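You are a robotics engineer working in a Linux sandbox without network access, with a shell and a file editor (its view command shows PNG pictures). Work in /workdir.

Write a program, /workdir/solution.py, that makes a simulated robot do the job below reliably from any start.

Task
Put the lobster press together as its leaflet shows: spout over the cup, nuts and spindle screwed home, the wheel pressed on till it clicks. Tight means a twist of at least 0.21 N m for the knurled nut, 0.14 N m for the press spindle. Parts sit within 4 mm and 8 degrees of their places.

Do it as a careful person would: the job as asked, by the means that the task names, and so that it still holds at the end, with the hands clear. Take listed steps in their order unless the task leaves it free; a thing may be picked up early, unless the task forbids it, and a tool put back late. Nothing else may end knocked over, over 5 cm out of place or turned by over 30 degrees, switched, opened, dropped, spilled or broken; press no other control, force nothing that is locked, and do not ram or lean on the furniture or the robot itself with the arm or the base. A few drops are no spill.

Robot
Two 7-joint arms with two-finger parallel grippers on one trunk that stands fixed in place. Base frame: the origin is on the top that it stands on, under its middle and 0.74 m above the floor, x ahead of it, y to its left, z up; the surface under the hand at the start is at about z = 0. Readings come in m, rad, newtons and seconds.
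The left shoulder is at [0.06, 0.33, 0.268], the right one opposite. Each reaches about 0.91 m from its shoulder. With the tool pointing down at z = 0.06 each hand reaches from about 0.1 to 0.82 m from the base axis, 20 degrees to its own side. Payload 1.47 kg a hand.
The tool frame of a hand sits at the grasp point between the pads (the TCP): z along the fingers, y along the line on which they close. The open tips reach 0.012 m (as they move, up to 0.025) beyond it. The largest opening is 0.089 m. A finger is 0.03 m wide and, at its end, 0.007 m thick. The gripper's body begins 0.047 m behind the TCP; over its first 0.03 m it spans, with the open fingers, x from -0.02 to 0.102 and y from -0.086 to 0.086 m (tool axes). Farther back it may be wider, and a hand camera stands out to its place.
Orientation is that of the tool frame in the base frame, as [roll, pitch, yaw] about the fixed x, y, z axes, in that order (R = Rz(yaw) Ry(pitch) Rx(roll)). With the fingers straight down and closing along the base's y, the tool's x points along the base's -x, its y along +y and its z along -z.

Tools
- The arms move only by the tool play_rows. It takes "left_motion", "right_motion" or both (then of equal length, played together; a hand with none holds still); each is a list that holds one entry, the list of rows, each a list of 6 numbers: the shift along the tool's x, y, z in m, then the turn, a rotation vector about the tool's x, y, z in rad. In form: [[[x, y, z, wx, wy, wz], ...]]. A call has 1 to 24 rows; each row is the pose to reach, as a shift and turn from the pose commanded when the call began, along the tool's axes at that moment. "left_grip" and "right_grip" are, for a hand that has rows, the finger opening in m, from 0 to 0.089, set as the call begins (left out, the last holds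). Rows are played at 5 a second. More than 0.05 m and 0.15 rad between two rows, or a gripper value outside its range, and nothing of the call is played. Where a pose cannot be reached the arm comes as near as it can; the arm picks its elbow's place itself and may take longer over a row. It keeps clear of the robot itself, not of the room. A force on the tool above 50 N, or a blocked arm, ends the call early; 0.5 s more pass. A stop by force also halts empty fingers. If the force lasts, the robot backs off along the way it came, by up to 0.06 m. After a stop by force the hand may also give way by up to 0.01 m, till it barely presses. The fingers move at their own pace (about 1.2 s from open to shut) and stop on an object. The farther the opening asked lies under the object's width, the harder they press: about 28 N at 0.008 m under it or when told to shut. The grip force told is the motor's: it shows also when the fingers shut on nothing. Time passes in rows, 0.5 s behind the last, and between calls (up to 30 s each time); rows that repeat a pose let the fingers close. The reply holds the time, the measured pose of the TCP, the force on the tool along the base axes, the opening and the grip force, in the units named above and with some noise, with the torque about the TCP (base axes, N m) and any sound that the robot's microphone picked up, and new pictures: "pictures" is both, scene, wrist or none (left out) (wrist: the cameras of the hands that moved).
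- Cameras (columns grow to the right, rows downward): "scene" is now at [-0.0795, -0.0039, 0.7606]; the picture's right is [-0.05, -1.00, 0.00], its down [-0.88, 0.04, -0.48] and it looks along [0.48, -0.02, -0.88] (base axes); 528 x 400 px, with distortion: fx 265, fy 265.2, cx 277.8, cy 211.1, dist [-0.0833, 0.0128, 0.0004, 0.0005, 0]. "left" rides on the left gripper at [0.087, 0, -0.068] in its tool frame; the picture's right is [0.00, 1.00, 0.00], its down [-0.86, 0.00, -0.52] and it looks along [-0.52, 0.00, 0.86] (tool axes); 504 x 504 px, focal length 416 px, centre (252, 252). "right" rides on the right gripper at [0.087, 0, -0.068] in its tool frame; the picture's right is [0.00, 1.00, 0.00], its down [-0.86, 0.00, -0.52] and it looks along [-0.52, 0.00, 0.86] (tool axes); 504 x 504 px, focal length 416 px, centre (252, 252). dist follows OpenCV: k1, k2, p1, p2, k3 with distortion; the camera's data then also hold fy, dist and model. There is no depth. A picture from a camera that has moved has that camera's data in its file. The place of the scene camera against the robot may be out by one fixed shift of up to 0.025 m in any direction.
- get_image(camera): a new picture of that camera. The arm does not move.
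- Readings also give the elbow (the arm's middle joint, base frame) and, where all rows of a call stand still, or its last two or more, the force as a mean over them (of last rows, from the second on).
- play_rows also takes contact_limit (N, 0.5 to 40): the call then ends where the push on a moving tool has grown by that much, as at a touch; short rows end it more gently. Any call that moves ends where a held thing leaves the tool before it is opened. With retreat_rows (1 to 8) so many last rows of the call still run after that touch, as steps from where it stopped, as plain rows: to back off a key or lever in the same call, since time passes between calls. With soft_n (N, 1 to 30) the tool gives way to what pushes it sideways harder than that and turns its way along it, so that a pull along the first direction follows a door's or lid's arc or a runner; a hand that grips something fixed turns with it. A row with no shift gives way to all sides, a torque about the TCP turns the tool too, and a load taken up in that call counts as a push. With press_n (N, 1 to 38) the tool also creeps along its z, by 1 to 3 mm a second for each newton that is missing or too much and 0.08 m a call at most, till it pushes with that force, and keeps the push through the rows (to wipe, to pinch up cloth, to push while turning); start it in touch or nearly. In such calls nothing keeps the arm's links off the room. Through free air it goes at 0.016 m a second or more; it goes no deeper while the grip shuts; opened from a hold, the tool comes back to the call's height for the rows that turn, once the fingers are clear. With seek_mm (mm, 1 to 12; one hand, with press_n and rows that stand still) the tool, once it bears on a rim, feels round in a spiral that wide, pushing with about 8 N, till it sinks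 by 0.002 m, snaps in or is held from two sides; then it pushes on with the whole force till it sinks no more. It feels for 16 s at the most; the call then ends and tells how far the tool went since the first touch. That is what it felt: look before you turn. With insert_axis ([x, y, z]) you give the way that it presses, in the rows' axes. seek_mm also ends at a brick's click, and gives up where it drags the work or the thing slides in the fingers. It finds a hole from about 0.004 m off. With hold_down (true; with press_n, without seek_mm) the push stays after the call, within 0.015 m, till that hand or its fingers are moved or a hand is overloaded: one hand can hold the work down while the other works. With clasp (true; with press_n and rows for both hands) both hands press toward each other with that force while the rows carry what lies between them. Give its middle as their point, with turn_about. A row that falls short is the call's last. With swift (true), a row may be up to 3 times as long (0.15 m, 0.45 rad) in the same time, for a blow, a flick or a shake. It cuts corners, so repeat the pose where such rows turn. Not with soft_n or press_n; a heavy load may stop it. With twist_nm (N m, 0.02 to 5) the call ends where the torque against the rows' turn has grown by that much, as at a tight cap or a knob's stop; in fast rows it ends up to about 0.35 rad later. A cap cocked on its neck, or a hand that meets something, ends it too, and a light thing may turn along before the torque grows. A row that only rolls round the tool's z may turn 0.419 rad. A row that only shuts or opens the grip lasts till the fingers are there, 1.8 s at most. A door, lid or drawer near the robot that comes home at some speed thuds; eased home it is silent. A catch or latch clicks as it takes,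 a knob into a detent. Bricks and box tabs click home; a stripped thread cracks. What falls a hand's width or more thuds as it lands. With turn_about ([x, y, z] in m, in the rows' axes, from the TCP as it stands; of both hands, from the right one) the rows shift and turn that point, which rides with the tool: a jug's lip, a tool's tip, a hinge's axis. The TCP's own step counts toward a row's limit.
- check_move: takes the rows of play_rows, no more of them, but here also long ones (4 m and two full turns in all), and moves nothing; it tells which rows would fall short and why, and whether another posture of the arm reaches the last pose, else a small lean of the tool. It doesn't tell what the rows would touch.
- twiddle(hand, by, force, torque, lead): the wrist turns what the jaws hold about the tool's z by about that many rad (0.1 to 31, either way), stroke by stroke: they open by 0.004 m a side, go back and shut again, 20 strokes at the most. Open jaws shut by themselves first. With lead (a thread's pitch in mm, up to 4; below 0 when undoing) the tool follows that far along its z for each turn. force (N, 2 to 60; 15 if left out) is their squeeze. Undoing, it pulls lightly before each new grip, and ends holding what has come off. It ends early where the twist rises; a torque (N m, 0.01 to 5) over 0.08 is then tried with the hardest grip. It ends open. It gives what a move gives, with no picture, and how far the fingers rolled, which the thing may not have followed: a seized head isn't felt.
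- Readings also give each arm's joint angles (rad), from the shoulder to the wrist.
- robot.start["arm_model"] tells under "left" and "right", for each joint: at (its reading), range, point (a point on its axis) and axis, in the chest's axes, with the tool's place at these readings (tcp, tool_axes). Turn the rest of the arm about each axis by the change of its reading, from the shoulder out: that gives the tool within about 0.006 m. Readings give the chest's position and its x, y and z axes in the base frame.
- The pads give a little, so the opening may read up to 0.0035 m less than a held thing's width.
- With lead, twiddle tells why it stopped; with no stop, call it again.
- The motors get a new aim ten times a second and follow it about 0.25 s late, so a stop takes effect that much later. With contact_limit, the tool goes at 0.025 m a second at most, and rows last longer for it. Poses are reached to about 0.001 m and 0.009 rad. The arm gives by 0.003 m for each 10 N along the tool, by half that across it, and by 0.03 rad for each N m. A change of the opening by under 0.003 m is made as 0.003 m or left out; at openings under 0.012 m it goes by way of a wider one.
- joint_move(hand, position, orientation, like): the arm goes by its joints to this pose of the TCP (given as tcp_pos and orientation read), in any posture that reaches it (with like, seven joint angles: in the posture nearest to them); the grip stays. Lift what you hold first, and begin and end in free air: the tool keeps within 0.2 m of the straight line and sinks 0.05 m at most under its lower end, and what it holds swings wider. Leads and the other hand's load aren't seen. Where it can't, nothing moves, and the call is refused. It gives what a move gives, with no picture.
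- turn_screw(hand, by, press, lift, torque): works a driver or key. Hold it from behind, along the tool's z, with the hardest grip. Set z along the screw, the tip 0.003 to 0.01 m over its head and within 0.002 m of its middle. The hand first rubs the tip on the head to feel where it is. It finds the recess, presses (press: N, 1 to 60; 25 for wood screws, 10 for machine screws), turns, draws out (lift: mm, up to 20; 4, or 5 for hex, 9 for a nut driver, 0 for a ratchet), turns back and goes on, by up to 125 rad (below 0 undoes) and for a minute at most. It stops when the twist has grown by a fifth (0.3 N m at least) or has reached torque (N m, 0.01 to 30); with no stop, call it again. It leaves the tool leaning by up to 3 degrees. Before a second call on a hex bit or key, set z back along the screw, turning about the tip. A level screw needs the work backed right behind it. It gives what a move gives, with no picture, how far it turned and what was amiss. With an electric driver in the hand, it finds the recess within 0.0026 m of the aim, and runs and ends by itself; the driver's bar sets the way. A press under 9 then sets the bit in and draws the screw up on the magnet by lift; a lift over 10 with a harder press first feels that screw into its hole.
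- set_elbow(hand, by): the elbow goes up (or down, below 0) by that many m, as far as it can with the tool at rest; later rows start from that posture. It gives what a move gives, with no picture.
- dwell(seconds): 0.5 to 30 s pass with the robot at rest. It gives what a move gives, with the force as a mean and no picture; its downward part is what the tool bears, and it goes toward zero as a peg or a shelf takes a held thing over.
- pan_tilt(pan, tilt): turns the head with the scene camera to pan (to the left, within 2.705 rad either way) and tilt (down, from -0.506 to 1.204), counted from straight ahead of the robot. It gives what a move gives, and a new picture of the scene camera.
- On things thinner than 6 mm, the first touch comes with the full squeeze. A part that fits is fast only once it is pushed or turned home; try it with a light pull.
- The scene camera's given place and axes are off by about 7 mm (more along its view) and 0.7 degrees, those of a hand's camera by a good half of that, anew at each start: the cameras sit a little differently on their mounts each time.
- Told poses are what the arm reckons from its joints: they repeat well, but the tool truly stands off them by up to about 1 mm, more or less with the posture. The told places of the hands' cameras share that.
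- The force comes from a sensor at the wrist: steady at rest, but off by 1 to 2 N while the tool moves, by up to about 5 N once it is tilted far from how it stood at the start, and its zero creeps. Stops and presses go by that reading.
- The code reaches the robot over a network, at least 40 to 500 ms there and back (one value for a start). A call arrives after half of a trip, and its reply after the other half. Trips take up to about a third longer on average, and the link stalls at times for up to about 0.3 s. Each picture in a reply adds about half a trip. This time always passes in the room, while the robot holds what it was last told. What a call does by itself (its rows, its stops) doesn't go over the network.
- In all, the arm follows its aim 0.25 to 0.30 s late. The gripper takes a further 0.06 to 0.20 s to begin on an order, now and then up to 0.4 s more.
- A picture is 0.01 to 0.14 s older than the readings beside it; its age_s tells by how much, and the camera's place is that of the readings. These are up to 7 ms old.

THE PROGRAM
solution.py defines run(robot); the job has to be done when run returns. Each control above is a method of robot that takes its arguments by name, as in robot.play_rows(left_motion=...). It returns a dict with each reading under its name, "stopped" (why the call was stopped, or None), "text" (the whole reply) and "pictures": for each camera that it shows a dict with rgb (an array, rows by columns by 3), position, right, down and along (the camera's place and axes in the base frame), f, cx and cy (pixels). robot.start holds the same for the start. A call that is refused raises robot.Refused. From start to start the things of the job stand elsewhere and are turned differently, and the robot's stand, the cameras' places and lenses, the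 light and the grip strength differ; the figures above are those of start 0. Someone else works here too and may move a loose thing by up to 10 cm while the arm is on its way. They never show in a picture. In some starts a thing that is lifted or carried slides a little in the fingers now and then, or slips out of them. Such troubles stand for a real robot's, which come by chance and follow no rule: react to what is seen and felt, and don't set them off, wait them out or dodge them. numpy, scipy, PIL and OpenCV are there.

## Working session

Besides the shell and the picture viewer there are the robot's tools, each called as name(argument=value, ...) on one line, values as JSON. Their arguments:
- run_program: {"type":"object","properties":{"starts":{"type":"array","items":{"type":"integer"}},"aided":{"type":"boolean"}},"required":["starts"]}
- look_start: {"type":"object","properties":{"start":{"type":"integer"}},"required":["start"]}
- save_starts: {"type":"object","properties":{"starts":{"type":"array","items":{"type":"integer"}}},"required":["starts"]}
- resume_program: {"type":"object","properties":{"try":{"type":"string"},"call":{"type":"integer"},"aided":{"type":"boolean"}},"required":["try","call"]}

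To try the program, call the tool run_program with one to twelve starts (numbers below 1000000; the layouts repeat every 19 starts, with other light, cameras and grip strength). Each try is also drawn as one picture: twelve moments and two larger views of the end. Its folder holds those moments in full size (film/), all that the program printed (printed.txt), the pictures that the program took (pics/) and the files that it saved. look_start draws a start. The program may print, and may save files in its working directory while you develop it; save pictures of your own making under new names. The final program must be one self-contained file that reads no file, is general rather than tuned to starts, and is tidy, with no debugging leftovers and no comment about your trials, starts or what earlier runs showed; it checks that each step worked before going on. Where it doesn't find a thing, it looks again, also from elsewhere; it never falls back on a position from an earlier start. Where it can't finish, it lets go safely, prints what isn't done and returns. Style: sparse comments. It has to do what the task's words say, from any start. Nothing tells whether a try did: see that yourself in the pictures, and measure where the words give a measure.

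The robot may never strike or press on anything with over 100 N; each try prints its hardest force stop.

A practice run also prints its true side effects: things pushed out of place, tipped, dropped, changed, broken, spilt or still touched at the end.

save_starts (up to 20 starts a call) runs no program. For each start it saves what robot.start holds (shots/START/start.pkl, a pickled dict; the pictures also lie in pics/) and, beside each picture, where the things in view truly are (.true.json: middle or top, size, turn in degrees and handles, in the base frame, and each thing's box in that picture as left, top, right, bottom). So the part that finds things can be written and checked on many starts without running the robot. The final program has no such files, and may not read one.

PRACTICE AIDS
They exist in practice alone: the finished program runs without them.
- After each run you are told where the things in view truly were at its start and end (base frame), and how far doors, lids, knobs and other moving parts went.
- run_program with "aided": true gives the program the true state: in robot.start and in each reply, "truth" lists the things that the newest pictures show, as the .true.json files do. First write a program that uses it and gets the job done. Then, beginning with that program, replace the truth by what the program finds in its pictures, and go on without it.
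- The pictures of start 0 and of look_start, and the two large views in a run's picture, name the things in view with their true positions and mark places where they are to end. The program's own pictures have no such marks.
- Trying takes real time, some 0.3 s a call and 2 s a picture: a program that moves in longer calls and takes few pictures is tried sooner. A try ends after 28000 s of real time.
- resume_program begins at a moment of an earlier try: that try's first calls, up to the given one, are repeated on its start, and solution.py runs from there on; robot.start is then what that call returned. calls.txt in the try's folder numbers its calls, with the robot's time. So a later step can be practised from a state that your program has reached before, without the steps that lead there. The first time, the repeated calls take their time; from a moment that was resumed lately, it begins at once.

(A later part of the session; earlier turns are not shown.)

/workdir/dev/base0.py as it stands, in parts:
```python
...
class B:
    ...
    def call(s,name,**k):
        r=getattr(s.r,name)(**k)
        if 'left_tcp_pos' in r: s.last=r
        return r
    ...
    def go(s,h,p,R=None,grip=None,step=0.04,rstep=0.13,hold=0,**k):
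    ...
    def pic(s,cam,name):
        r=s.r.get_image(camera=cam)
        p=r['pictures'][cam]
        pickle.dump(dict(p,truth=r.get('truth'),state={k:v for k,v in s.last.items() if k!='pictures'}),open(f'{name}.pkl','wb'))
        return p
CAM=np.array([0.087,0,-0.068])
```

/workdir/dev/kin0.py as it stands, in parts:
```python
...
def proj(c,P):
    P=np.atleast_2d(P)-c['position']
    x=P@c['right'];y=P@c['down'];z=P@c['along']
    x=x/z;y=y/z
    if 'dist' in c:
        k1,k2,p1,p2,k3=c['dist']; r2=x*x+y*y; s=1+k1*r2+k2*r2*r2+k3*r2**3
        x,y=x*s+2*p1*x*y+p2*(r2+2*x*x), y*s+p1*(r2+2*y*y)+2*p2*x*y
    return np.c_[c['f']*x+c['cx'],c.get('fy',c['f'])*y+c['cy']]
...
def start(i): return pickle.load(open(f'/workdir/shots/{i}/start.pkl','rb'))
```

View /workdir/tmp/a.png

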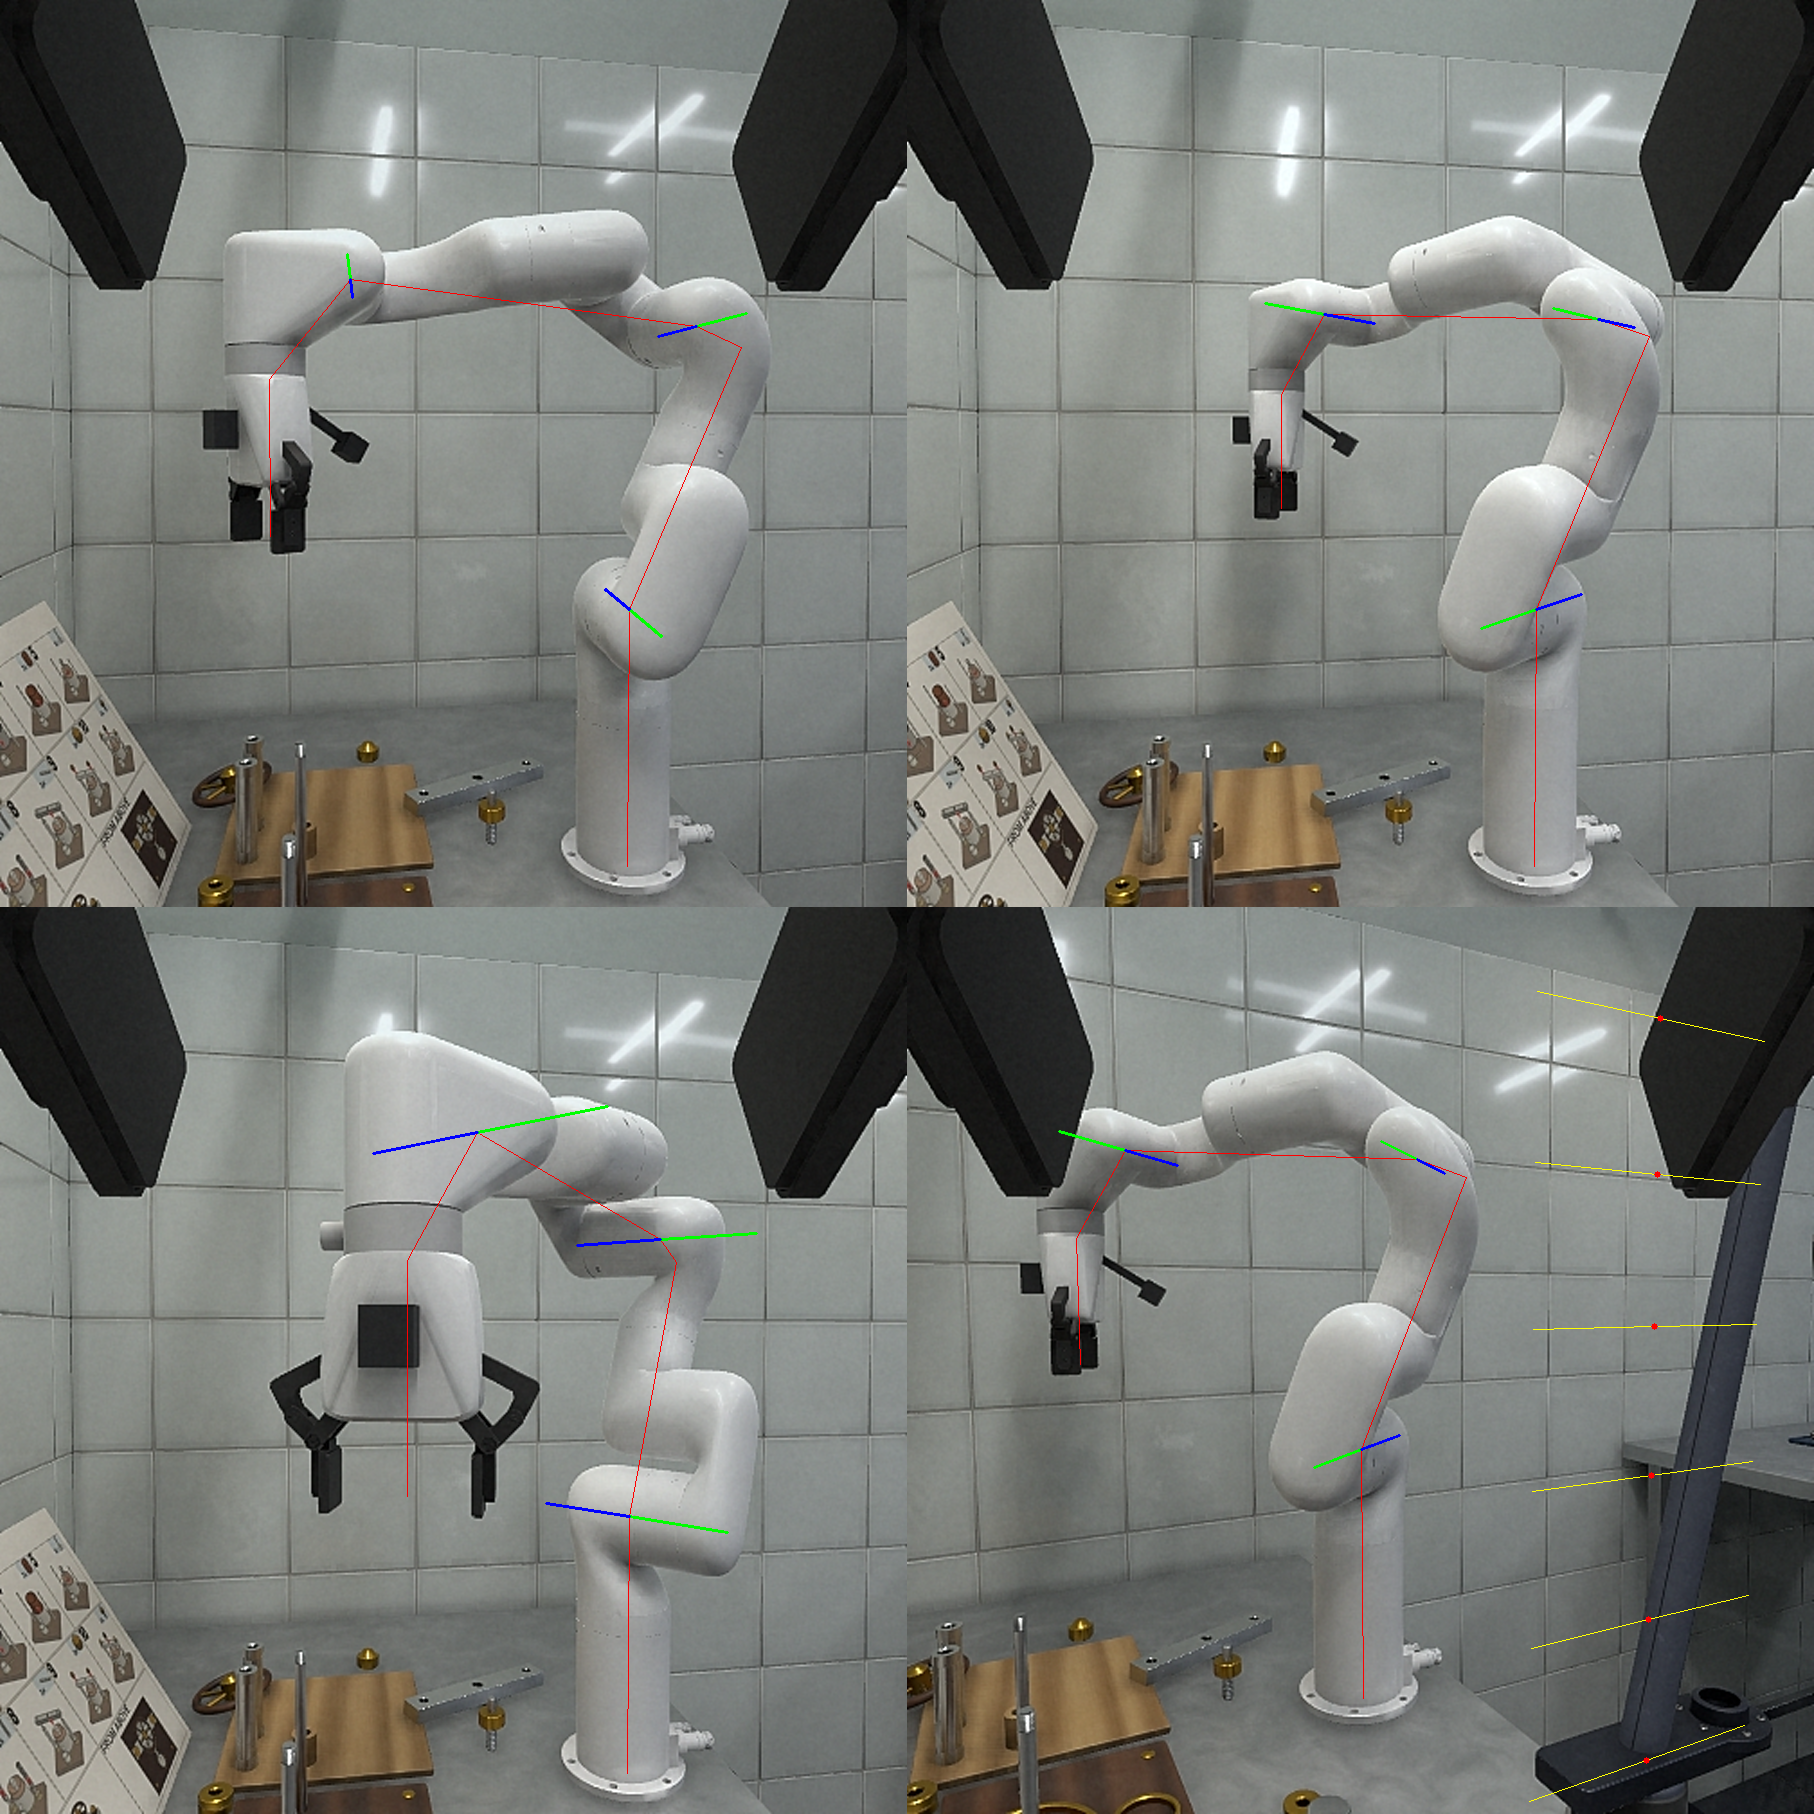

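```bash
cd /workdir; cat > tmp/g.py <<'E'
import sys; sys.path.insert(0,'dev')
from kin0 import *
S=[(0,0,0,0.17,.05),(0,0,0,.268,.052),(0,0,.045,.268,.05),
(1,0,.08,.268,.053),(1,0,.08,.33,.053),(1,0,.08,.385,.053),(1,0,0,.385,.052),
(2,0,0,.45,.048),(2,.012,.01,.51,.048),(2,.045,.015,.561,.052),(2,.0525,-.03,.561,.045),
(3,.0525,-.08,.561,.048),(3,.015,-.055,.60,.045),(3,-.025,0,.65,.05),(3,-.025,0,.71,.048),
(4,-.025,0,.765,.048),(4,-.025,-.04,.83,.037),(4,-.025,-.06,.9035,.042),
(5,-.025,.0,.9035,.045),(5,-.101,0,.895,.05),(5,-.101,0,.95,.043)]
def links(m,q,y0):
    def tf(q):
        R=np.eye(3); t=np.zeros(3); out=[]
        for a,p,q0,qi in zip(m['axis'],m['point'],m['at'],q):
            a=np.array(a)/np.linalg.norm(a); p=np.array(p)+[0,0,.268]
            Ri=Rot.from_rotvec(a*(qi-q0)).as_matrix()
            t=t+R@(p-Ri@p); R=R@Ri; out.append((R,t))
        return out
    A=tf(q);Z=tf(np.zeros(7))
    return np.array([A[j][0]@(Z[j][0].T@(np.array([x+.06,y+y0,z])-Z[j][1]))+A[j][1] for j,x,y,z,r in S])
def draw(c,m,q,y0,sc,im):
    P=links(m,q,y0)
    for p,s in zip(P,S):
        d=p-c['position']; 
        if d@c['along']<0.1: continue
        n=d/np.linalg.norm(d); e1=np.cross(n,[0,0,1.]); e1/=np.linalg.norm(e1); e2=np.cross(n,e1)
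        a=np.linspace(0,6.283,30)[:,None]
        uv=proj(c,p+s[4]*(np.cos(a)*e1+np.sin(a)*e2))*sc
        if np.abs(uv).max()<3000: cv2.polylines(im,[uv.astype(int)],True,(0,0,255),1)
d='runs/006_start2/'
m=start(2)['arm_model']['right']
out=[]
for k in (0,2,4):
    c=pickle.load(open(d+f'a{k}.pkl','rb')); s=c['state']
    im=cv2.resize(c['rgb'][:,:,::-1].copy(),None,fx=1.3,fy=1.3,interpolation=cv2.INTER_CUBIC)
    draw(c,m,s['right_joint angles'],-.33,1.3,im)
    out.append(cv2.rotate(im,cv2.ROTATE_180))
o2=[]
for i,k in ((1,0),(1,5),(14,None)):
    s=start(i); c=s['pictures']['scene'] if k is None else pickle.load(open(f'runs/004_start1/room{k}.pkl','rb'))
    im=cv2.resize(c['rgb'][:,:,::-1].copy(),None,fx=1.24,fy=1.24,interpolation=cv2.INTER_CUBIC)
    for h,y0 in (('left',.33),('right',-.33)): draw(c,s['arm_model'][h],s[h+'_joint angles'],y0,1.24,im)
    o2.append(im)
cv2.imwrite('tmp/a.png',np.vstack([np.hstack(out)[:,:1965],np.hstack(o2)[:,:1965]]))
P=links(start(1)['arm_model']['right'],[0.283, -0.667, 0.047, 2.1, 0.03, 1.707, -2.817],-.33); print((P[:,1]-np.array(S)[:,4]).round(3))
E
python3 tmp/g.py
```

```text
[-0.38  -0.382 -0.337 -0.306 -0.317 -0.326 -0.402 -0.409 -0.407 -0.406
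 -0.44  -0.491 -0.452 -0.39  -0.369 -0.352 -0.358 -0.359 -0.305 -0.286
 -0.279]
```

View /workdir/tmp/a.png

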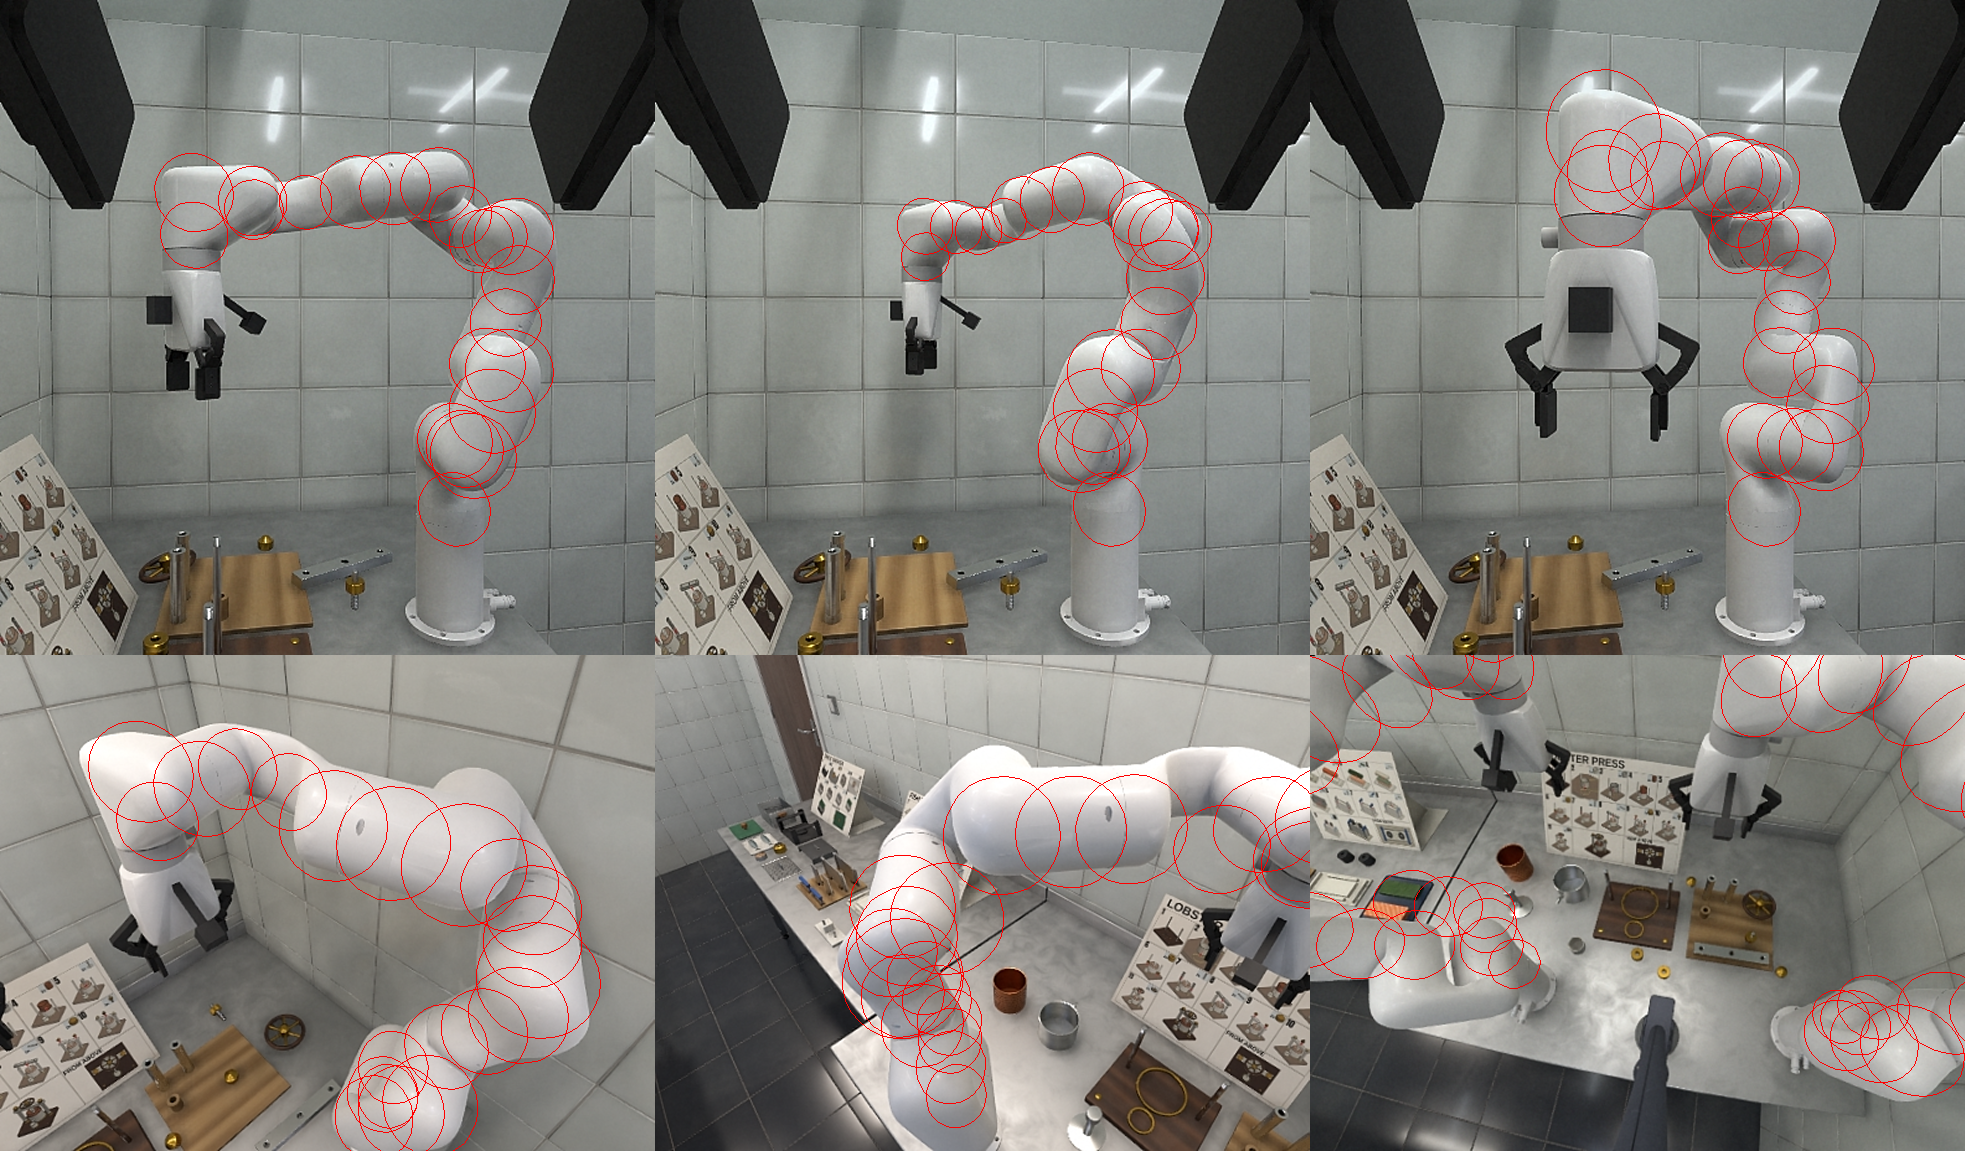

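```bash
mkdir -p /workdir/src; cd /workdir; cat > src/a_util.py <<'E'
"""Assembles the lobster press with two arms, guided by the hand cameras and by touch."""
import math

import cv2
import numpy as np
from scipy.spatial.transform import Rotation

HANDS = ("left", "right")
UP = np.array([0.0, 0.0, 1.0])
DOWN = np.diag([-1.0, 1.0, -1.0])
MM = 0.001


def vec(*values):
    return np.array(values, float)


def norm(v):
    return np.linalg.norm(v, axis=-1)


def unit(v):
    return v / np.maximum(norm(v)[..., None], 1e-12)


def rot(w):
    return Rotation.from_rotvec(w).as_matrix()


def rotvec(R):
    return Rotation.from_matrix(R).as_rotvec()


def yaw_rot(a):
    return rot(UP * a)


def heading(a):
    return vec(math.cos(a), math.sin(a), 0.0)


def wrap(a):
    return (a + math.pi) % math.tau - math.pi


def angle(a, b):
    return math.atan2(norm(np.cross(a, b)), a @ b)


def swing(a, b):
    """The smallest rotation that takes direction a to direction b."""
    axis = np.cross(a, b)
    if norm(axis) < 1e-9:
        axis = np.cross(a, [0.6, 0.8, 0.0] if abs(a[2]) > 0.5 else UP)
    return rot(unit(axis) * angle(a, b))


class Pose:
    def __init__(self, p=(0, 0, 0), R=np.eye(3)):
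        self.p, self.R = np.array(p, float), np.array(R, float)

    def __matmul__(self, other):
        return Pose(self.p + self.R @ other.p, self.R @ other.R)

    def __call__(self, points):
        return np.asarray(points) @ self.R.T + self.p

    def local(self, points):
        return (np.asarray(points) - self.p) @ self.R

    def inv(self):
        return Pose(-self.p @ self.R, self.R.T)

    def shifted(self, d):
        return Pose(self.p + d, self.R)

    def raised(self, dz):
        return self.shifted(UP * dz)

    def turned(self, R, about=None):
        about = self.p if about is None else about
        return Pose(about + R @ (self.p - about), R @ self.R)

    def toward(self, other, s):
        return Pose(self.p + s * (other.p - self.p), rot(s * rotvec(other.R @ self.R.T)) @ self.R)

    def gap_to(self, other):
        return norm(other.p - self.p), norm(rotvec(other.R @ self.R.T))

    @property
    def axis(self):
        return self.R[:, 2]

    @property
    def yaw(self):
        return math.atan2(self.R[1, 0], self.R[0, 0])


def tool_down(yaw, lean=0.0):
    """Fingers down with the camera facing along yaw; lean swings the tips toward that heading."""
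    return yaw_rot(yaw) @ rot([0, -lean, 0]) @ DOWN

E
cat > src/d_kin.py <<'E'

# ---------------------------------------------------------------- arms

# Link, place at zero joint angles (from the foot of the right arm) and radius, in mm.
LINK_BALLS = np.array([
    (0, 0, 0, 40, 50), (0, 0, 0, 105, 50), (0, 0, 0, 170, 50), (0, 0, 0, 268, 52), (0, 0, 45, 268, 50),
    (1, 0, 80, 268, 53), (1, 0, 80, 330, 53), (1, 0, 80, 385, 53), (1, 0, 0, 385, 52),
    (2, 0, 0, 450, 48), (2, 12, 10, 510, 48), (2, 45, 15, 561, 52), (2, 52, -30, 561, 45),
    (3, 52, -80, 561, 48), (3, 15, -60, 605, 46), (3, -25, -40, 640, 46), (3, -25, 0, 650, 50),
    (3, -25, 0, 710, 48), (4, -25, 0, 765, 48), (4, -25, -45, 830, 39), (4, -25, -60, 903, 43),
    (5, -25, 0, 903, 45), (5, -101, 0, 895, 50), (5, -101, 0, 950, 43)], float)
TRUNK_BALLS = slice(0, 9)
WRIST_BALLS = slice(21, 24)


class Arm:
    def __init__(self, model, chest):
        self.limits = np.array(model["range"])
        self.axes, self.points = unit(np.array(model["axis"])), np.array(model["point"]) + chest
        R, t = self.frames(-np.array([model["at"]]))
        R, t = R[0], t[0]
        self.axes = np.einsum("jab,jb->ja", R, self.axes)
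        self.points = np.einsum("jab,jb->ja", R, self.points) + t
        self.zero = Pose(t[6], R[6]) @ Pose(model["tcp"] + chest, np.array(model["tool_axes"]).T)
        self.foot = self.points[0] * [1, 1, 0]
        self.side = np.sign(self.foot[1])
        self.link = LINK_BALLS[:, 0].astype(int)
        self.centres = LINK_BALLS[:, 1:4] * [MM, -self.side * MM, MM] + self.foot
        self.radii = LINK_BALLS[:, 4] * MM

    def frames(self, q):
        """Each link's displacement from its place at zero angles, for a batch of postures."""
        turns = rot((q[:, :, None] * self.axes).reshape(-1, 3)).reshape(-1, 7, 3, 3)
        shifts = self.points - np.einsum("njab,jb->nja", turns, self.points)
        for j in range(1, 7):
            shifts[:, j] = shifts[:, j - 1] + np.einsum("nab,nb->na", turns[:, j - 1], shifts[:, j])
            turns[:, j] = turns[:, j - 1] @ turns[:, j]
        return turns, shifts

    def tools(self, q):
        R, t = self.frames(q)
        return R[:, 6] @ self.zero.p + t[:, 6], R[:, 6] @ self.zero.R

    def tool(self, q):
        p, R = self.tools(q[None])
        return Pose(p[0], R[0])

    def balls(self, q):
        R, t = self.frames(q)
        return np.einsum("nkab,kb->nka", R[:, self.link], self.centres) + t[:, self.link]

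    def solve(self, pose, seeds, hold_elbow=False, rounds=12):
        """Damped least squares from each seed; returns the postures and which of them are valid."""
        q = np.array(seeds, float)
        for i in range(rounds + 1):
            R, t = self.frames(q)
            p = R[:, 6] @ self.zero.p + t[:, 6]
            miss = np.c_[pose.p - p, 0.3 * rotvec(pose.R @ (R[:, 6] @ self.zero.R).transpose(0, 2, 1))]
            if i == rounds or norm(miss).max() < 2e-5:
                break
            axes = np.einsum("njab,jb->nja", R, self.axes)
            points = np.einsum("njab,jb->nja", R, self.points) + t
            J = np.concatenate([np.cross(axes, p[:, None] - points), 0.3 * axes], 2)
            if hold_elbow:
                J[:, 2] = 0
            H = J.transpose(0, 2, 1) @ J + np.eye(6) * (1e-5 + 0.02 * norm(miss) ** 2)[:, None, None]
            step = (J @ np.linalg.solve(H, miss[:, :, None]))[:, :, 0]
            q += step / np.maximum(1, np.abs(step).max(1) / 0.6)[:, None]
        if hold_elbow:
            q[:, 0::2] = wrap(q[:, 0::2])
        return q, (norm(miss) < 3e-4) & (self.slack(q) > 0.03)

    def slack(self, q):
        return np.minimum(q - self.limits[:, 0], self.limits[:, 1] - q).min(-1)

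    def postures(self, pose):
        """Elbow-up postures that reach the pose, spread over the elbow's swing."""
        swings = np.arange(-1.6, 1.61, 0.2)
        d = pose.p - 0.25 * pose.axis - self.foot
        bearing = -self.side * math.atan2(d[1], d[0])
        seeds = np.tile(vec(0, -0.4, 0, 2.1, 0, 1.4, 0), (len(swings), 1))
        if norm(d[:2]) > 0.5:
            seeds[:, [1, 3]] = 0.5, 1.4
        seeds[:, 2], seeds[:, 0] = swings, bearing - swings
        x = np.einsum("nab,a->nb", self.tools(seeds)[1], pose.R[:, 0])
        seeds[:, 6] = np.arctan2(x[:, 1], x[:, 0]) * (self.axes[6] @ self.zero.axis)
        q, good = self.solve(pose, seeds, hold_elbow=True, rounds=20)
        return q[good]

    def follow(self, q, poses):
        """The postures that straight moves through the poses lead to, or None."""
        path = []
        for pose in poses:
            found, good = self.solve(pose, [q])
            if not good[0]:
                return None
            q = found[0]
            path.append(q)
        return np.array(path)

E
cat > tmp/k.py <<'E'
import pickle,time
exec(open('src/a_util.py').read()); exec(open('src/d_kin.py').read())
np.set_printoptions(precision=3,suppress=True,linewidth=200)
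s=pickle.load(open('shots/1/start.pkl','rb'))
for h in HANDS:
    a=Arm(s['arm_model'][h],np.array(s['chest position']))
    print(a.tool(np.array(s[h+'_joint angles'])).p,s[h+'_tcp_pos'])
    for p,yaw in (([0.35,0.1*a.side,0.03],0),([0.38,-0.2*a.side,0.2],1),([0.15,0.15*a.side,0.03],2)):
        t=time.time(); q=a.postures(Pose(p,tool_down(yaw))); print(h,p,len(q),time.time()-t); print(q[::4])
a=Arm(s['arm_model']['left'],np.array(s['chest position']))
def P(p,o): return Pose(p,Rotation.from_euler('xyz',o).as_matrix())
A=P([0.5096, 0.2395, 0.293],[-3.136, 0.599, -3.136]); q0=np.array(s['left_joint angles']); S=a.tool(q0)
print(a.follow(q0,[S.toward(A,t) for t in np.linspace(0,1,20)])[-1],'[0.424, -0.445, -0.188, 2.505, -0.424, 0.522, -2.599]')
q0=np.array([0.424, -0.445, -0.188, 2.505, -0.424, 0.522, -2.599]); B=P([0.4712, 0.2405, 0.1929],[3.133, 0.602, 3.138])
print(a.follow(q0,[A.toward(B,t) for t in np.linspace(0,1,20)])[-1],'[0.255, -0.394, -0.084, 2.768, -0.661, 0.218, -2.367]')
E
python3 tmp/k.py
```

```text
[0.383 0.085 0.395] [0.3826, 0.0849, 0.3954]
left [0.35, np.float64(0.1), 0.03] 14 0.007585763931274414
[[ 1.952  0.307 -1.2    2.582  0.599  0.523 -2.908]
 [ 1.085  0.102 -0.4    2.613  0.094  0.437 -2.54 ]
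 [ 0.256  0.102  0.4    2.613 -0.094  0.437 -2.403]
 [-0.611  0.307  1.2    2.582 -0.599  0.523 -2.035]]
left [0.38, np.float64(-0.2), 0.2] 17 0.0023801326751708984
[[ 1.81   1.192 -1.6    1.306  1.211  1.694 -1.665]
 [ 1.576  0.677 -0.8    1.368  0.485  1.297 -1.384]
 [ 1.028  0.537 -0.     1.388  0.     1.217 -1.114]
 [ 0.48   0.677  0.8    1.368 -0.485  1.297 -0.844]
 [ 0.245  1.192  1.6    1.306 -1.211  1.694 -0.563]]
left [0.15, np.float64(0.15), 0.03] 8 0.002245664596557617
[[-2.985  1.675 -1.6    3.06   1.55   1.677 -0.903]
 [ 0.485 -0.675  1.     3.121  0.979  0.686 -0.629]]
[ 0.333 -0.207  0.414] [0.3329, -0.2075, 0.4134]
right [0.35, np.float64(-0.1), 0.03] 14 0.006198883056640625
[[ 1.952  0.308 -1.2    2.582  0.601  0.524 -2.908]
 [ 1.086  0.102 -0.4    2.613  0.094  0.437 -2.539]
 [ 0.256  0.102  0.4    2.613 -0.094  0.437 -2.402]
 [-0.61   0.307  1.2    2.583 -0.6    0.523 -2.034]]
right [0.38, np.float64(0.2), 0.2] 13 0.001998424530029297
[[ 1.81   1.193 -1.6    1.306  1.211  1.694  2.618]
 [ 1.576  0.677 -0.8    1.368  0.486  1.297  2.899]
 [ 0.48   0.677  0.8    1.368 -0.485  1.297 -2.844]
 [ 0.245  1.192  1.6    1.306 -1.211  1.694 -2.562]]
right [0.15, np.float64(-0.15), 0.03] 6 0.002270936965942383
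[[-2.985  1.673 -1.6    3.06   1.55   1.675  1.381]
 [ 0.341 -0.842  1.2    3.097  1.164  0.859  1.538]]
[ 0.421 -0.445 -0.185  2.506 -0.422  0.521 -2.599] [0.424, -0.445, -0.188, 2.505, -0.424, 0.522, -2.599]
[ 0.246 -0.394 -0.074  2.768 -0.655  0.215 -2.37 ] [0.255, -0.394, -0.084, 2.768, -0.661, 0.218, -2.367]
```

```bash
cd /workdir; cat src/a_util.py src/d_kin.py dev/base0.py > dev/base1.py; cat >> dev/base1.py <<'E'
def reach(g): return float(np.interp(g,[0,0.02,0.032,0.05,0.07,0.089],[0.0245,0.025,0.0247,0.0226,0.0186,0.0121]))
class B1(B):
    def __init__(s,robot):
        super().__init__(robot)
        s.arm={h:Arm(robot.start['arm_model'][h],np.array(robot.start['chest position'])) for h in HANDS}
        s.truth=list(robot.start.get('truth') or [])
    def jm(s,h,p,R,wall=-9):
        a=s.arm[h]; Q=a.postures(Pose(p,R)); q0=np.array(s.last[h+'_joint angles'])
        if not len(Q): print('no posture',h,p); return None
        ok=(a.balls(Q)[:,:,1]-a.radii).min(1)>wall+0.03
        cost=np.abs(Q-q0)[:,:6].sum(1)*0.3+np.abs(Q[:,2])+10*~ok
        q=Q[cost.argmin()]
        try:
            r=s.call('joint_move',hand=h,position=list(map(float,p)),orientation=list(map(float,Rot.from_matrix(R).as_euler('xyz'))),like=list(map(float,q)))
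        except s.r.Refused as e:
            print('refused',h,p,e); return None
        d=np.abs(q-r[h+'_joint angles']).max()
        if d>0.03 or r['stopped']: print('jm',h,d,r['stopped'])
        return r
    def grip(s,h,g):
        return s.call('play_rows',**{h+'_motion':[[[0.]*6]],h+'_grip':g})
    def campose(s,target,dist,dep,az,off=0.0):
        R=tool_down(az,math.pi/2-dep-0.546)
        al=R@np.array([-0.52,0,0.855]); dn=R@np.array([-0.855,0,-0.52])
        return np.array(target)-dist*al+dn*dist*off-R@CAM,R
    def find(s,name): return [t for t in s.truth if t['name']==name]
E
cat dev/base1.py > solution.py; cat >> solution.py <<'E'

def run(robot):
    b=B1(robot); W=-0.63
    for cam in ('scene',):
        pass
    print(type(robot.start['truth']), len(robot.start['truth']))
    # side views of pot, basket, cup, base
    k=0
    for name,tgt,dist,dep,az in [('pot',(0.351,0.14,0.035),0.2,0.6,-1.3),('pot',(0.351,0.14,0.035),0.22,1.1,-0.3),('basket',(0.499,0.331,0.04),0.2,0.65,-0.3),('basket',(0.499,0.331,0.04),0.22,1.2,-0.3),
        ('cup',(0.118,0.195,0.015),0.16,1.2,-1.57)]:
        p,R=b.campose(tgt,dist,dep,az,0.15)
        print(name,p)
        if b.jm('left',p+[0,0,0.12],R): b.go('left',p,R); b.pic('left',f'{name}{k}'); b.go('left',p+[0,0,0.12],R)
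        k+=1
    b.jm('left',[0.35,0.3,0.35],DOWN)
    for k,(yaw,y) in enumerate([(0,-0.04),(0.8,-0.04),(1.57,-0.04),(2.4,-0.04),(-0.8,-0.04)]):
        p,R=b.campose((0.35,y,0.02),0.33,1.1,yaw,0.15)
        if b.jm('right',p,R,W): b.pic('right',f'baseR{k}')
    show=np.array([0.36,-0.1,0.36])
    def view(name,dz):
        for k,(dep,dist) in enumerate([(0.0,0.15),(-0.5,0.15)]):
            if k==0:
                p,R=b.campose(show+[0,0,dz],dist,0.1,-1.2,0.1); b.jm('left',p,R)
                b.pic('left',f'{name}_s')
                b.pic('right',f'{name}_own')
            else:
                b.go('right',show,rot([0.9,0,0])@tool_down(0.3)); b.pic('left',f'{name}_u')
                b.go('right',show,tool_down(0.3))
    for name,w,zt,yaw,dz in [('knurled nut',0.029,0.008,0,-0.025),('press spindle',0.028,0.032,0,-0.025),('column foot',0.032,0.008,0,-0.025),('fluted column',0.022,0.095,0,-0.06),('press ram',0.024,0.088,0,-0.06),('press bridge',0.03,0.016,1.57,-0.025),('hand wheel',0.02,0.026,0,-0.02)]:
        t=sorted(b.find(name),key=lambda t:t['centre'][1])[0]
        c=t['centre']; R=tool_down(yaw)
        p=np.array([c[0],c[1],zt+reach(w)])
        b.grip('right',w+0.012)
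        b.jm('right',[c[0],c[1],0.25],R,W)
        b.go('right',p+[0,0,0.09],R); b.pic('right',name.split()[-1]+'_top')
        b.go('right',p+[0,0,0.02],R); b.go('right',p,R,contact_limit=4); b.show('right',name)
        b.grip('right',0.0); b.show('right',name)
        p=b.pose('right')[0]
        b.go('right',[p[0],p[1],0.3],R); b.show('right',name)
        b.jm('right',show,tool_down(0.3),W)
        view(name.split()[-1],dz)
        b.jm('right',[p[0],p[1],0.3],R,W)
        b.go('right',p+[0,0,0.045],R); b.go('right',p+[0,0,0.0005],R,contact_limit=5); b.show('right',name)
        b.grip('right',w+0.012)
        b.go('right',[p[0],p[1],0.25],R)
E
```

```text
(no output)
```

run_program(starts=[4], aided=true)

```text
start 4: the program ran to its end; ended at 269 s after 171 calls; force stops 2, the hardest at 66 N; side effects: pressed on wallx+ with the arm or base; picture: runs/007_start4/film.png
truly, at the start (base frame, m): juice pot middle [0.351, 0.14, 0.033], turned 13.0 degrees; strainer basket middle [0.499, 0.331, 0.041], turned 79.0 degrees; press ram middle [0.19, -0.07, 0.049], turned -10.0 degrees; sauce cup middle [0.118, 0.195, 0.016], turned 47.0 degrees; column foot middle [0.203, -0.187, 0.009], turned 35.0 degrees; fluted column middle [0.446, -0.228, 0.058], turned -90.0 degrees; column foot middle [0.14, -0.208, 0.009], turned -113.0 degrees; fluted column middle [0.446, -0.288, 0.058], turned -90.0 degrees; press bridge middle [0.28, -0.308, 0.017], turned -90.0 degrees; knurled nut middle [0.393, -0.178, 0.013], turned -76.0 degrees; knurled nut middle [0.289, -0.457, 0.013], turned 94.0 degrees; press spindle middle [0.388, -0.228, 0.038], turned -90.0 degrees; hand wheel middle [0.418, -0.363, 0.022], turned -90.0 degrees; lobster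 press leaflet middle [0.596, -0.016, 0.133], turned -89.0 degrees; parts board middle [0.366, -0.308, 0.019], turned -90.0 degrees
truly, at the end (base frame, m): juice pot middle [0.351, 0.14, 0.033], turned 13.0 degrees; strainer basket middle [0.499, 0.331, 0.041], turned 79.0 degrees; press ram middle [0.189, -0.069, 0.049], turned -10.0 degrees; sauce cup middle [0.118, 0.195, 0.016], turned 47.0 degrees; column foot middle [0.203, -0.187, 0.009], turned 35.0 degrees; fluted column middle [0.446, -0.228, 0.058], turned -94.0 degrees; column foot middle [0.14, -0.208, 0.009], turned -113.0 degrees; fluted column middle [0.446, -0.288, 0.058], turned -90.0 degrees; press bridge middle [0.28, -0.308, 0.017], turned -90.0 degrees; knurled nut middle [0.393, -0.178, 0.013], turned -76.0 degrees; knurled nut middle [0.288, -0.457, 0.013], turned 94.0 degrees; press spindle middle [0.388, -0.228, 0.038], turned -90.0 degrees; hand wheel middle [0.463, -0.141, 0.015], turned 84.0 degrees; parts board middle [0.366, -0.308, 0.019], turned -90.0 degrees; lobster press leaflet middle [0.604, -0.016, 0.133], turned -86.0 degrees
91.7 [0.1895, -0.0696, 0.1129] [3.141, 0.002, 3.141] F [-0.1, -0.4, 0.4] T [-0.02, 0.01, -0.01] gap 0.0276 28.2 J [0.689, -0.48, 0.454, 2.815, 0.29, 0.784, -2.251] STOP None
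press ram t 193.3 [0.1903, -0.0703, 0.2993] [3.141, 0.0, 3.141] F [0.1, 0.0, -1.9] T [-0.01, 0.03, -0.02] gap 0.0276 28.2 J [0.67, -0.695, 0.318, 2.402, 0.204, 1.414, -2.257] STOP None
refused right [ 0.36 -0.1   0.36] it found no way there; nothing moved
press ram t 204.2 [0.1896, -0.0695, 0.1135] [-3.142, 0.003, -3.141] F [0.3, 0.0, -1.0] T [-0.02, 0.02, 0.0] gap 0.0276 28.2 J [1.105, -0.44, 0.007, 2.822, 0.0, 0.757, -2.03] STOP None
jm right 0.03352319586360236 None
press bridge t 216.1 [0.2798, -0.3084, 0.0413] [3.141, 0.0, -1.576] F [0.3, 0.0, 0.3] T [-0.01, 0.05, -0.01] gap 0.042 0.0 J [0.066, -0.469, 0.051, 3.117, 0.047, 0.492, 1.646] STOP None
press bridge t 217.4 [0.2798, -0.3084, 0.0411] [3.141, 0.0, -1.576] F [-0.1, 0.1, 1.3] T [0.07, 0.0, 0.14] gap 0.03 28.0 J [0.066, -0.469, 0.051, 3.119, 0.047, 0.492, 1.646] STOP None
press bridge t 219.6 [0.278, -0.3085, 0.3002] [-3.138, -0.002, -1.567] F [0.2, -0.2, -2.6] T [0.02, 0.03, -0.02] gap 0.03 28.0 J [0.066, -0.93, 0.021, 2.546, 0.016, 1.52, 1.646] STOP None
refused right [ 0.36 -0.1   0.36] it found no way there; nothing moved
press bridge t 232.8 [0.2792, -0.3081, 0.0453] [-3.14, 0.004, -1.576] F [0.1, 0.1, -2.5] T [-0.02, 0.02, -0.01] gap 0.03 27.7 J [-0.161, -0.517, 0.394, 3.107, 0.379, 0.546, 1.435] STOP stopped in row 2 (right hand): the force on the tool changed by as much as was asked; the commanded pose now lies on the row's line, as far along as the tool got
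hand wheel t 242.9 [0.4182, -0.3626, 0.0501] [-3.14, -0.002, 3.141] F [0.2, -0.1, 0.1] T [0.01, 0.03, -0.01] gap 0.0316 0.0 J [-0.358, 0.0, 0.267, 2.644, -0.005, 0.499, 3.054] STOP None
hand wheel t 244.1 [0.4181, -0.3627, 0.0502] [-3.14, -0.002, 3.141] F [0.0, -0.6, 0.4] T [0.01, 0.01, -0.01] gap 0.0241 27.9 J [-0.358, -0.002, 0.267, 2.644, -0.005, 0.499, 3.054] STOP None
hand wheel t 246.2 [0.4172, -0.3622, 0.3006] [-3.14, -0.002, 3.141] F [0.1, -0.1, -0.5] T [0.0, 0.01, -0.02] gap 0.0241 27.9 J [-0.351, -0.419, 0.216, 2.231, 0.087, 1.325, 2.967] STOP None
jm right 0.44229391983701527 stopped (right hand): the held thing left the tool; the commanded pose is now the measured one
hand wheel t 265.6 [0.4169, -0.3625, 0.0509] [3.14, -0.002, -3.142] F [-0.1, -0.2, 0.5] T [0.02, -0.01, 0.0] gap 0.0 22.7 J [1.426, -0.113, -1.55, 2.642, -0.229, 0.515, -3.065] STOP None
```

```bash
cd /workdir; cut -c1-150 runs/007_start4/printed.txt | head -48 | sed 's/ T \[.*\] gap/ gap/'; cat > tmp/mont.py <<'E'
import sys,pickle,cv2,numpy as np,os
d=sys.argv[1]; ncol=int(sys.argv[2]); sc=float(sys.argv[3])
ims=[]
for n in sys.argv[4:]:
    f=f'{d}/{n}.pkl'
    if os.path.exists(f): im=pickle.load(open(f,'rb'))['rgb'][:,:,::-1].copy()
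    elif os.path.exists(f'{d}/pics/{n}.png'): im=cv2.imread(f'{d}/pics/{n}.png')
    else: continue
    if im.shape[0]==504: im=cv2.rotate(im,cv2.ROTATE_180)
    else: im=cv2.copyMakeBorder(im[:,12:516],52,52,0,0,0)
    im=cv2.resize(im,None,fx=sc,fy=sc,interpolation=cv2.INTER_CUBIC); cv2.putText(im,n,(5,20),0,0.6,(0,0,255),1); ims.append(im)
while len(ims)%ncol: ims.append(ims[0]*0)
cv2.imwrite('tmp/a.png',np.vstack([np.hstack(ims[i:i+ncol]) for i in range(0,len(ims),ncol)]))
E
python3 tmp/mont.py runs/007_start4 4 1 nut_s nut_u spindle_s spindle_u foot_s foot_u column_s column_u ram_s ram_u bridge_s bridge_u
```

```text
<class 'list'> 15
pot [0.34003308 0.17950398 0.14662412]
pot [0.36162852 0.13671221 0.17181081]
jm left 0.031842814947207754 None
basket [0.46521175 0.34145193 0.15353367]
jm left 0.04247499172596436 None
basket [0.52262369 0.32369234 0.17501663]
jm left 0.04200000000000045 None
cup [0.11803035 0.15688451 0.0907965 ]
jm left 0.07748593164455908 None
jm left 0.031328058477208154 None
jm right 0.03878853256664139 None
knurled nut t 70.5 [0.2886, -0.4565, 0.0322] [-3.138, 0.004, -3.14] F [0.0, -0.2, -0.1] gap 0.0408 0.2 J [-0.539, -0.241, 0.042,
knurled nut t 71.8 [0.2887, -0.4568, 0.0324] [-3.138, 0.004, -3.14] F [0.2, -0.3, 0.5] gap 0.0289 28.1 J [-0.539, -0.243, 0.042
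knurled nut t 73.8 [0.2891, -0.4578, 0.2992] [3.14, 0.002, -3.14] F [-0.1, 0.0, -0.8] gap 0.0289 27.9 J [-0.522, -0.759, 0.007, 
jm right 0.043192603522682615 None
knurled nut t 102.3 [0.2885, -0.4568, 0.0323] [-3.14, 0.0, -3.138] F [-0.1, 0.4, 0.5] gap 0.0289 28.1 J [-0.559, -0.241, 0.063, 
jm right 0.034329464854325364 None
press spindle t 116.6 [0.3872, -0.2278, 0.0565] [3.14, 0.002, 3.142] F [0.3, -0.1, 0.4] gap 0.0412 0.0 J [0.353, -0.072, -0.051,
press spindle t 118.0 [0.3871, -0.2279, 0.0565] [3.142, 0.002, 3.142] F [0.2, -1.1, 0.8] gap 0.0276 28.0 J [0.351, -0.072, -0.05
press spindle t 120.1 [0.3872, -0.2285, 0.2999] [3.142, 0.0, 3.142] F [0.2, 0.1, -0.9] gap 0.0276 28.1 J [0.318, -0.466, -0.014
press spindle t 132.1 [0.3873, -0.2285, 0.0571] [-3.14, 0.005, -3.139] F [0.0, 0.3, -1.0] gap 0.0276 27.4 J [0.346, -0.075, -0.
column foot t 145.6 [0.1449, -0.2067, 0.2152] [3.134, 0.009, 3.133] F [0.0, 0.1, 0.1] gap 0.0436 0.1 J [0.918, -1.335, 0.038, 2
column foot t 147.2 [0.1449, -0.2067, 0.2152] [3.133, 0.009, 3.133] F [0.1, 0.2, 0.2] gap 0.0 23.2 J [0.918, -1.335, 0.037, 2.9
column foot t 148.4 [0.1446, -0.207, 0.3006] [3.136, 0.002, 3.141] F [-0.1, 0.1, 0.4] gap 0.0 22.6 J [0.925, -1.21, 0.019, 2.634
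refused right [np.float64(0.1449), np.float64(-0.2067), 0.3] it found no way there; nothing moved
column foot t 157.7 [0.3009, -0.1318, 0.3361] [3.121, -0.017, -2.994] F [0.7, 0.1, 0.2] gap 0.0 22.2 J [1.129, -0.604, -0.332, 
refused right [0.446, -0.288, 0.25] it found no way there; nothing moved
fluted column t 166.1 [0.445, -0.2879, 0.1199] [3.139, 0.002, 3.136] F [0.6, -0.1, 0.2] gap 0.0341 0.1 J [1.063, -0.182, -0.955, 2
fluted column t 167.7 [0.445, -0.288, 0.12] [3.139, 0.002, 3.136] F [0.2, -0.2, 0.0] gap 0.022 27.8 J [1.063, -0.182, -0.955, 2
fluted column t 169.2 [0.4456, -0.2867, 0.2995] [3.14, -0.004, -3.14] F [0.3, 0.1, -2.0] gap 0.022 27.4 J [1.009, -0.44, -0.745
refused right [ 0.36 -0.1   0.36] it found no way there; nothing moved
fluted column t 181.4 [0.4458, -0.2875, 0.1203] [3.141, -0.005, -3.142] F [0.4, 0.1, -1.7] gap 0.022 28.4 J [0.36, -0.105, -0.2
refused right [0.19, -0.07, 0.25] it found no way there; nothing moved
press ram t 190.3 [0.1897, -0.0692, 0.112] [3.14, 0.002, 3.141] F [0.4, 0.2, 0.1] gap 0.0364 0.1 J [0.689, -0.476, 0.456, 2.817
press ram t 191.7 [0.1895, -0.0696, 0.1129] [3.141, 0.002, 3.141] F [-0.1, -0.4, 0.4] gap 0.0276 28.2 J [0.689, -0.48, 0.454, 2
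press ram t 193.3 [0.1903, -0.0703, 0.2993] [3.141, 0.0, 3.141] F [0.1, 0.0, -1.9] gap 0.0276 28.2 J [0.67, -0.695, 0.318, 2.40
refused right [ 0.36 -0.1   0.36] it found no way there; nothing moved
press ram t 204.2 [0.1896, -0.0695, 0.1135] [-3.142, 0.003, -3.141] F [0.3, 0.0, -1.0] gap 0.0276 28.2 J [1.105, -0.44, 0.007, 2.
jm right 0.03352319586360236 None
press bridge t 216.1 [0.2798, -0.3084, 0.0413] [3.141, 0.0, -1.576] F [0.3, 0.0, 0.3] gap 0.042 0.0 J [0.066, -0.469, 0.051, 3.
press bridge t 217.4 [0.2798, -0.3084, 0.0411] [3.141, 0.0, -1.576] F [-0.1, 0.1, 1.3] gap 0.03 28.0 J [0.066, -0.469, 0.051, 3.11
press bridge t 219.6 [0.278, -0.3085, 0.3002] [-3.138, -0.002, -1.567] F [0.2, -0.2, -2.6] gap 0.03 28.0 J [0.066, -0.93, 0.021,
refused right [ 0.36 -0.1   0.36] it found no way there; nothing moved
press bridge t 232.8 [0.2792, -0.3081, 0.0453] [-3.14, 0.004, -1.576] F [0.1, 0.1, -2.5] gap 0.03 27.7 J [-0.161, -0.517, 0.394
hand wheel t 242.9 [0.4182, -0.3626, 0.0501] [-3.14, -0.002, 3.141] F [0.2, -0.1, 0.1] gap 0.0316 0.0 J [-0.358, 0.0, 0.267, 2.6
hand wheel t 244.1 [0.4181, -0.3627, 0.0502] [-3.14, -0.002, 3.141] F [0.0, -0.6, 0.4] gap 0.0241 27.9 J [-0.358, -0.002, 0.267,
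hand wheel t 246.2 [0.4172, -0.3622, 0.3006] [-3.14, -0.002, 3.141] F [0.1, -0.1, -0.5] gap 0.0241 27.9 J [-0.351, -0.419, 0.216,
```

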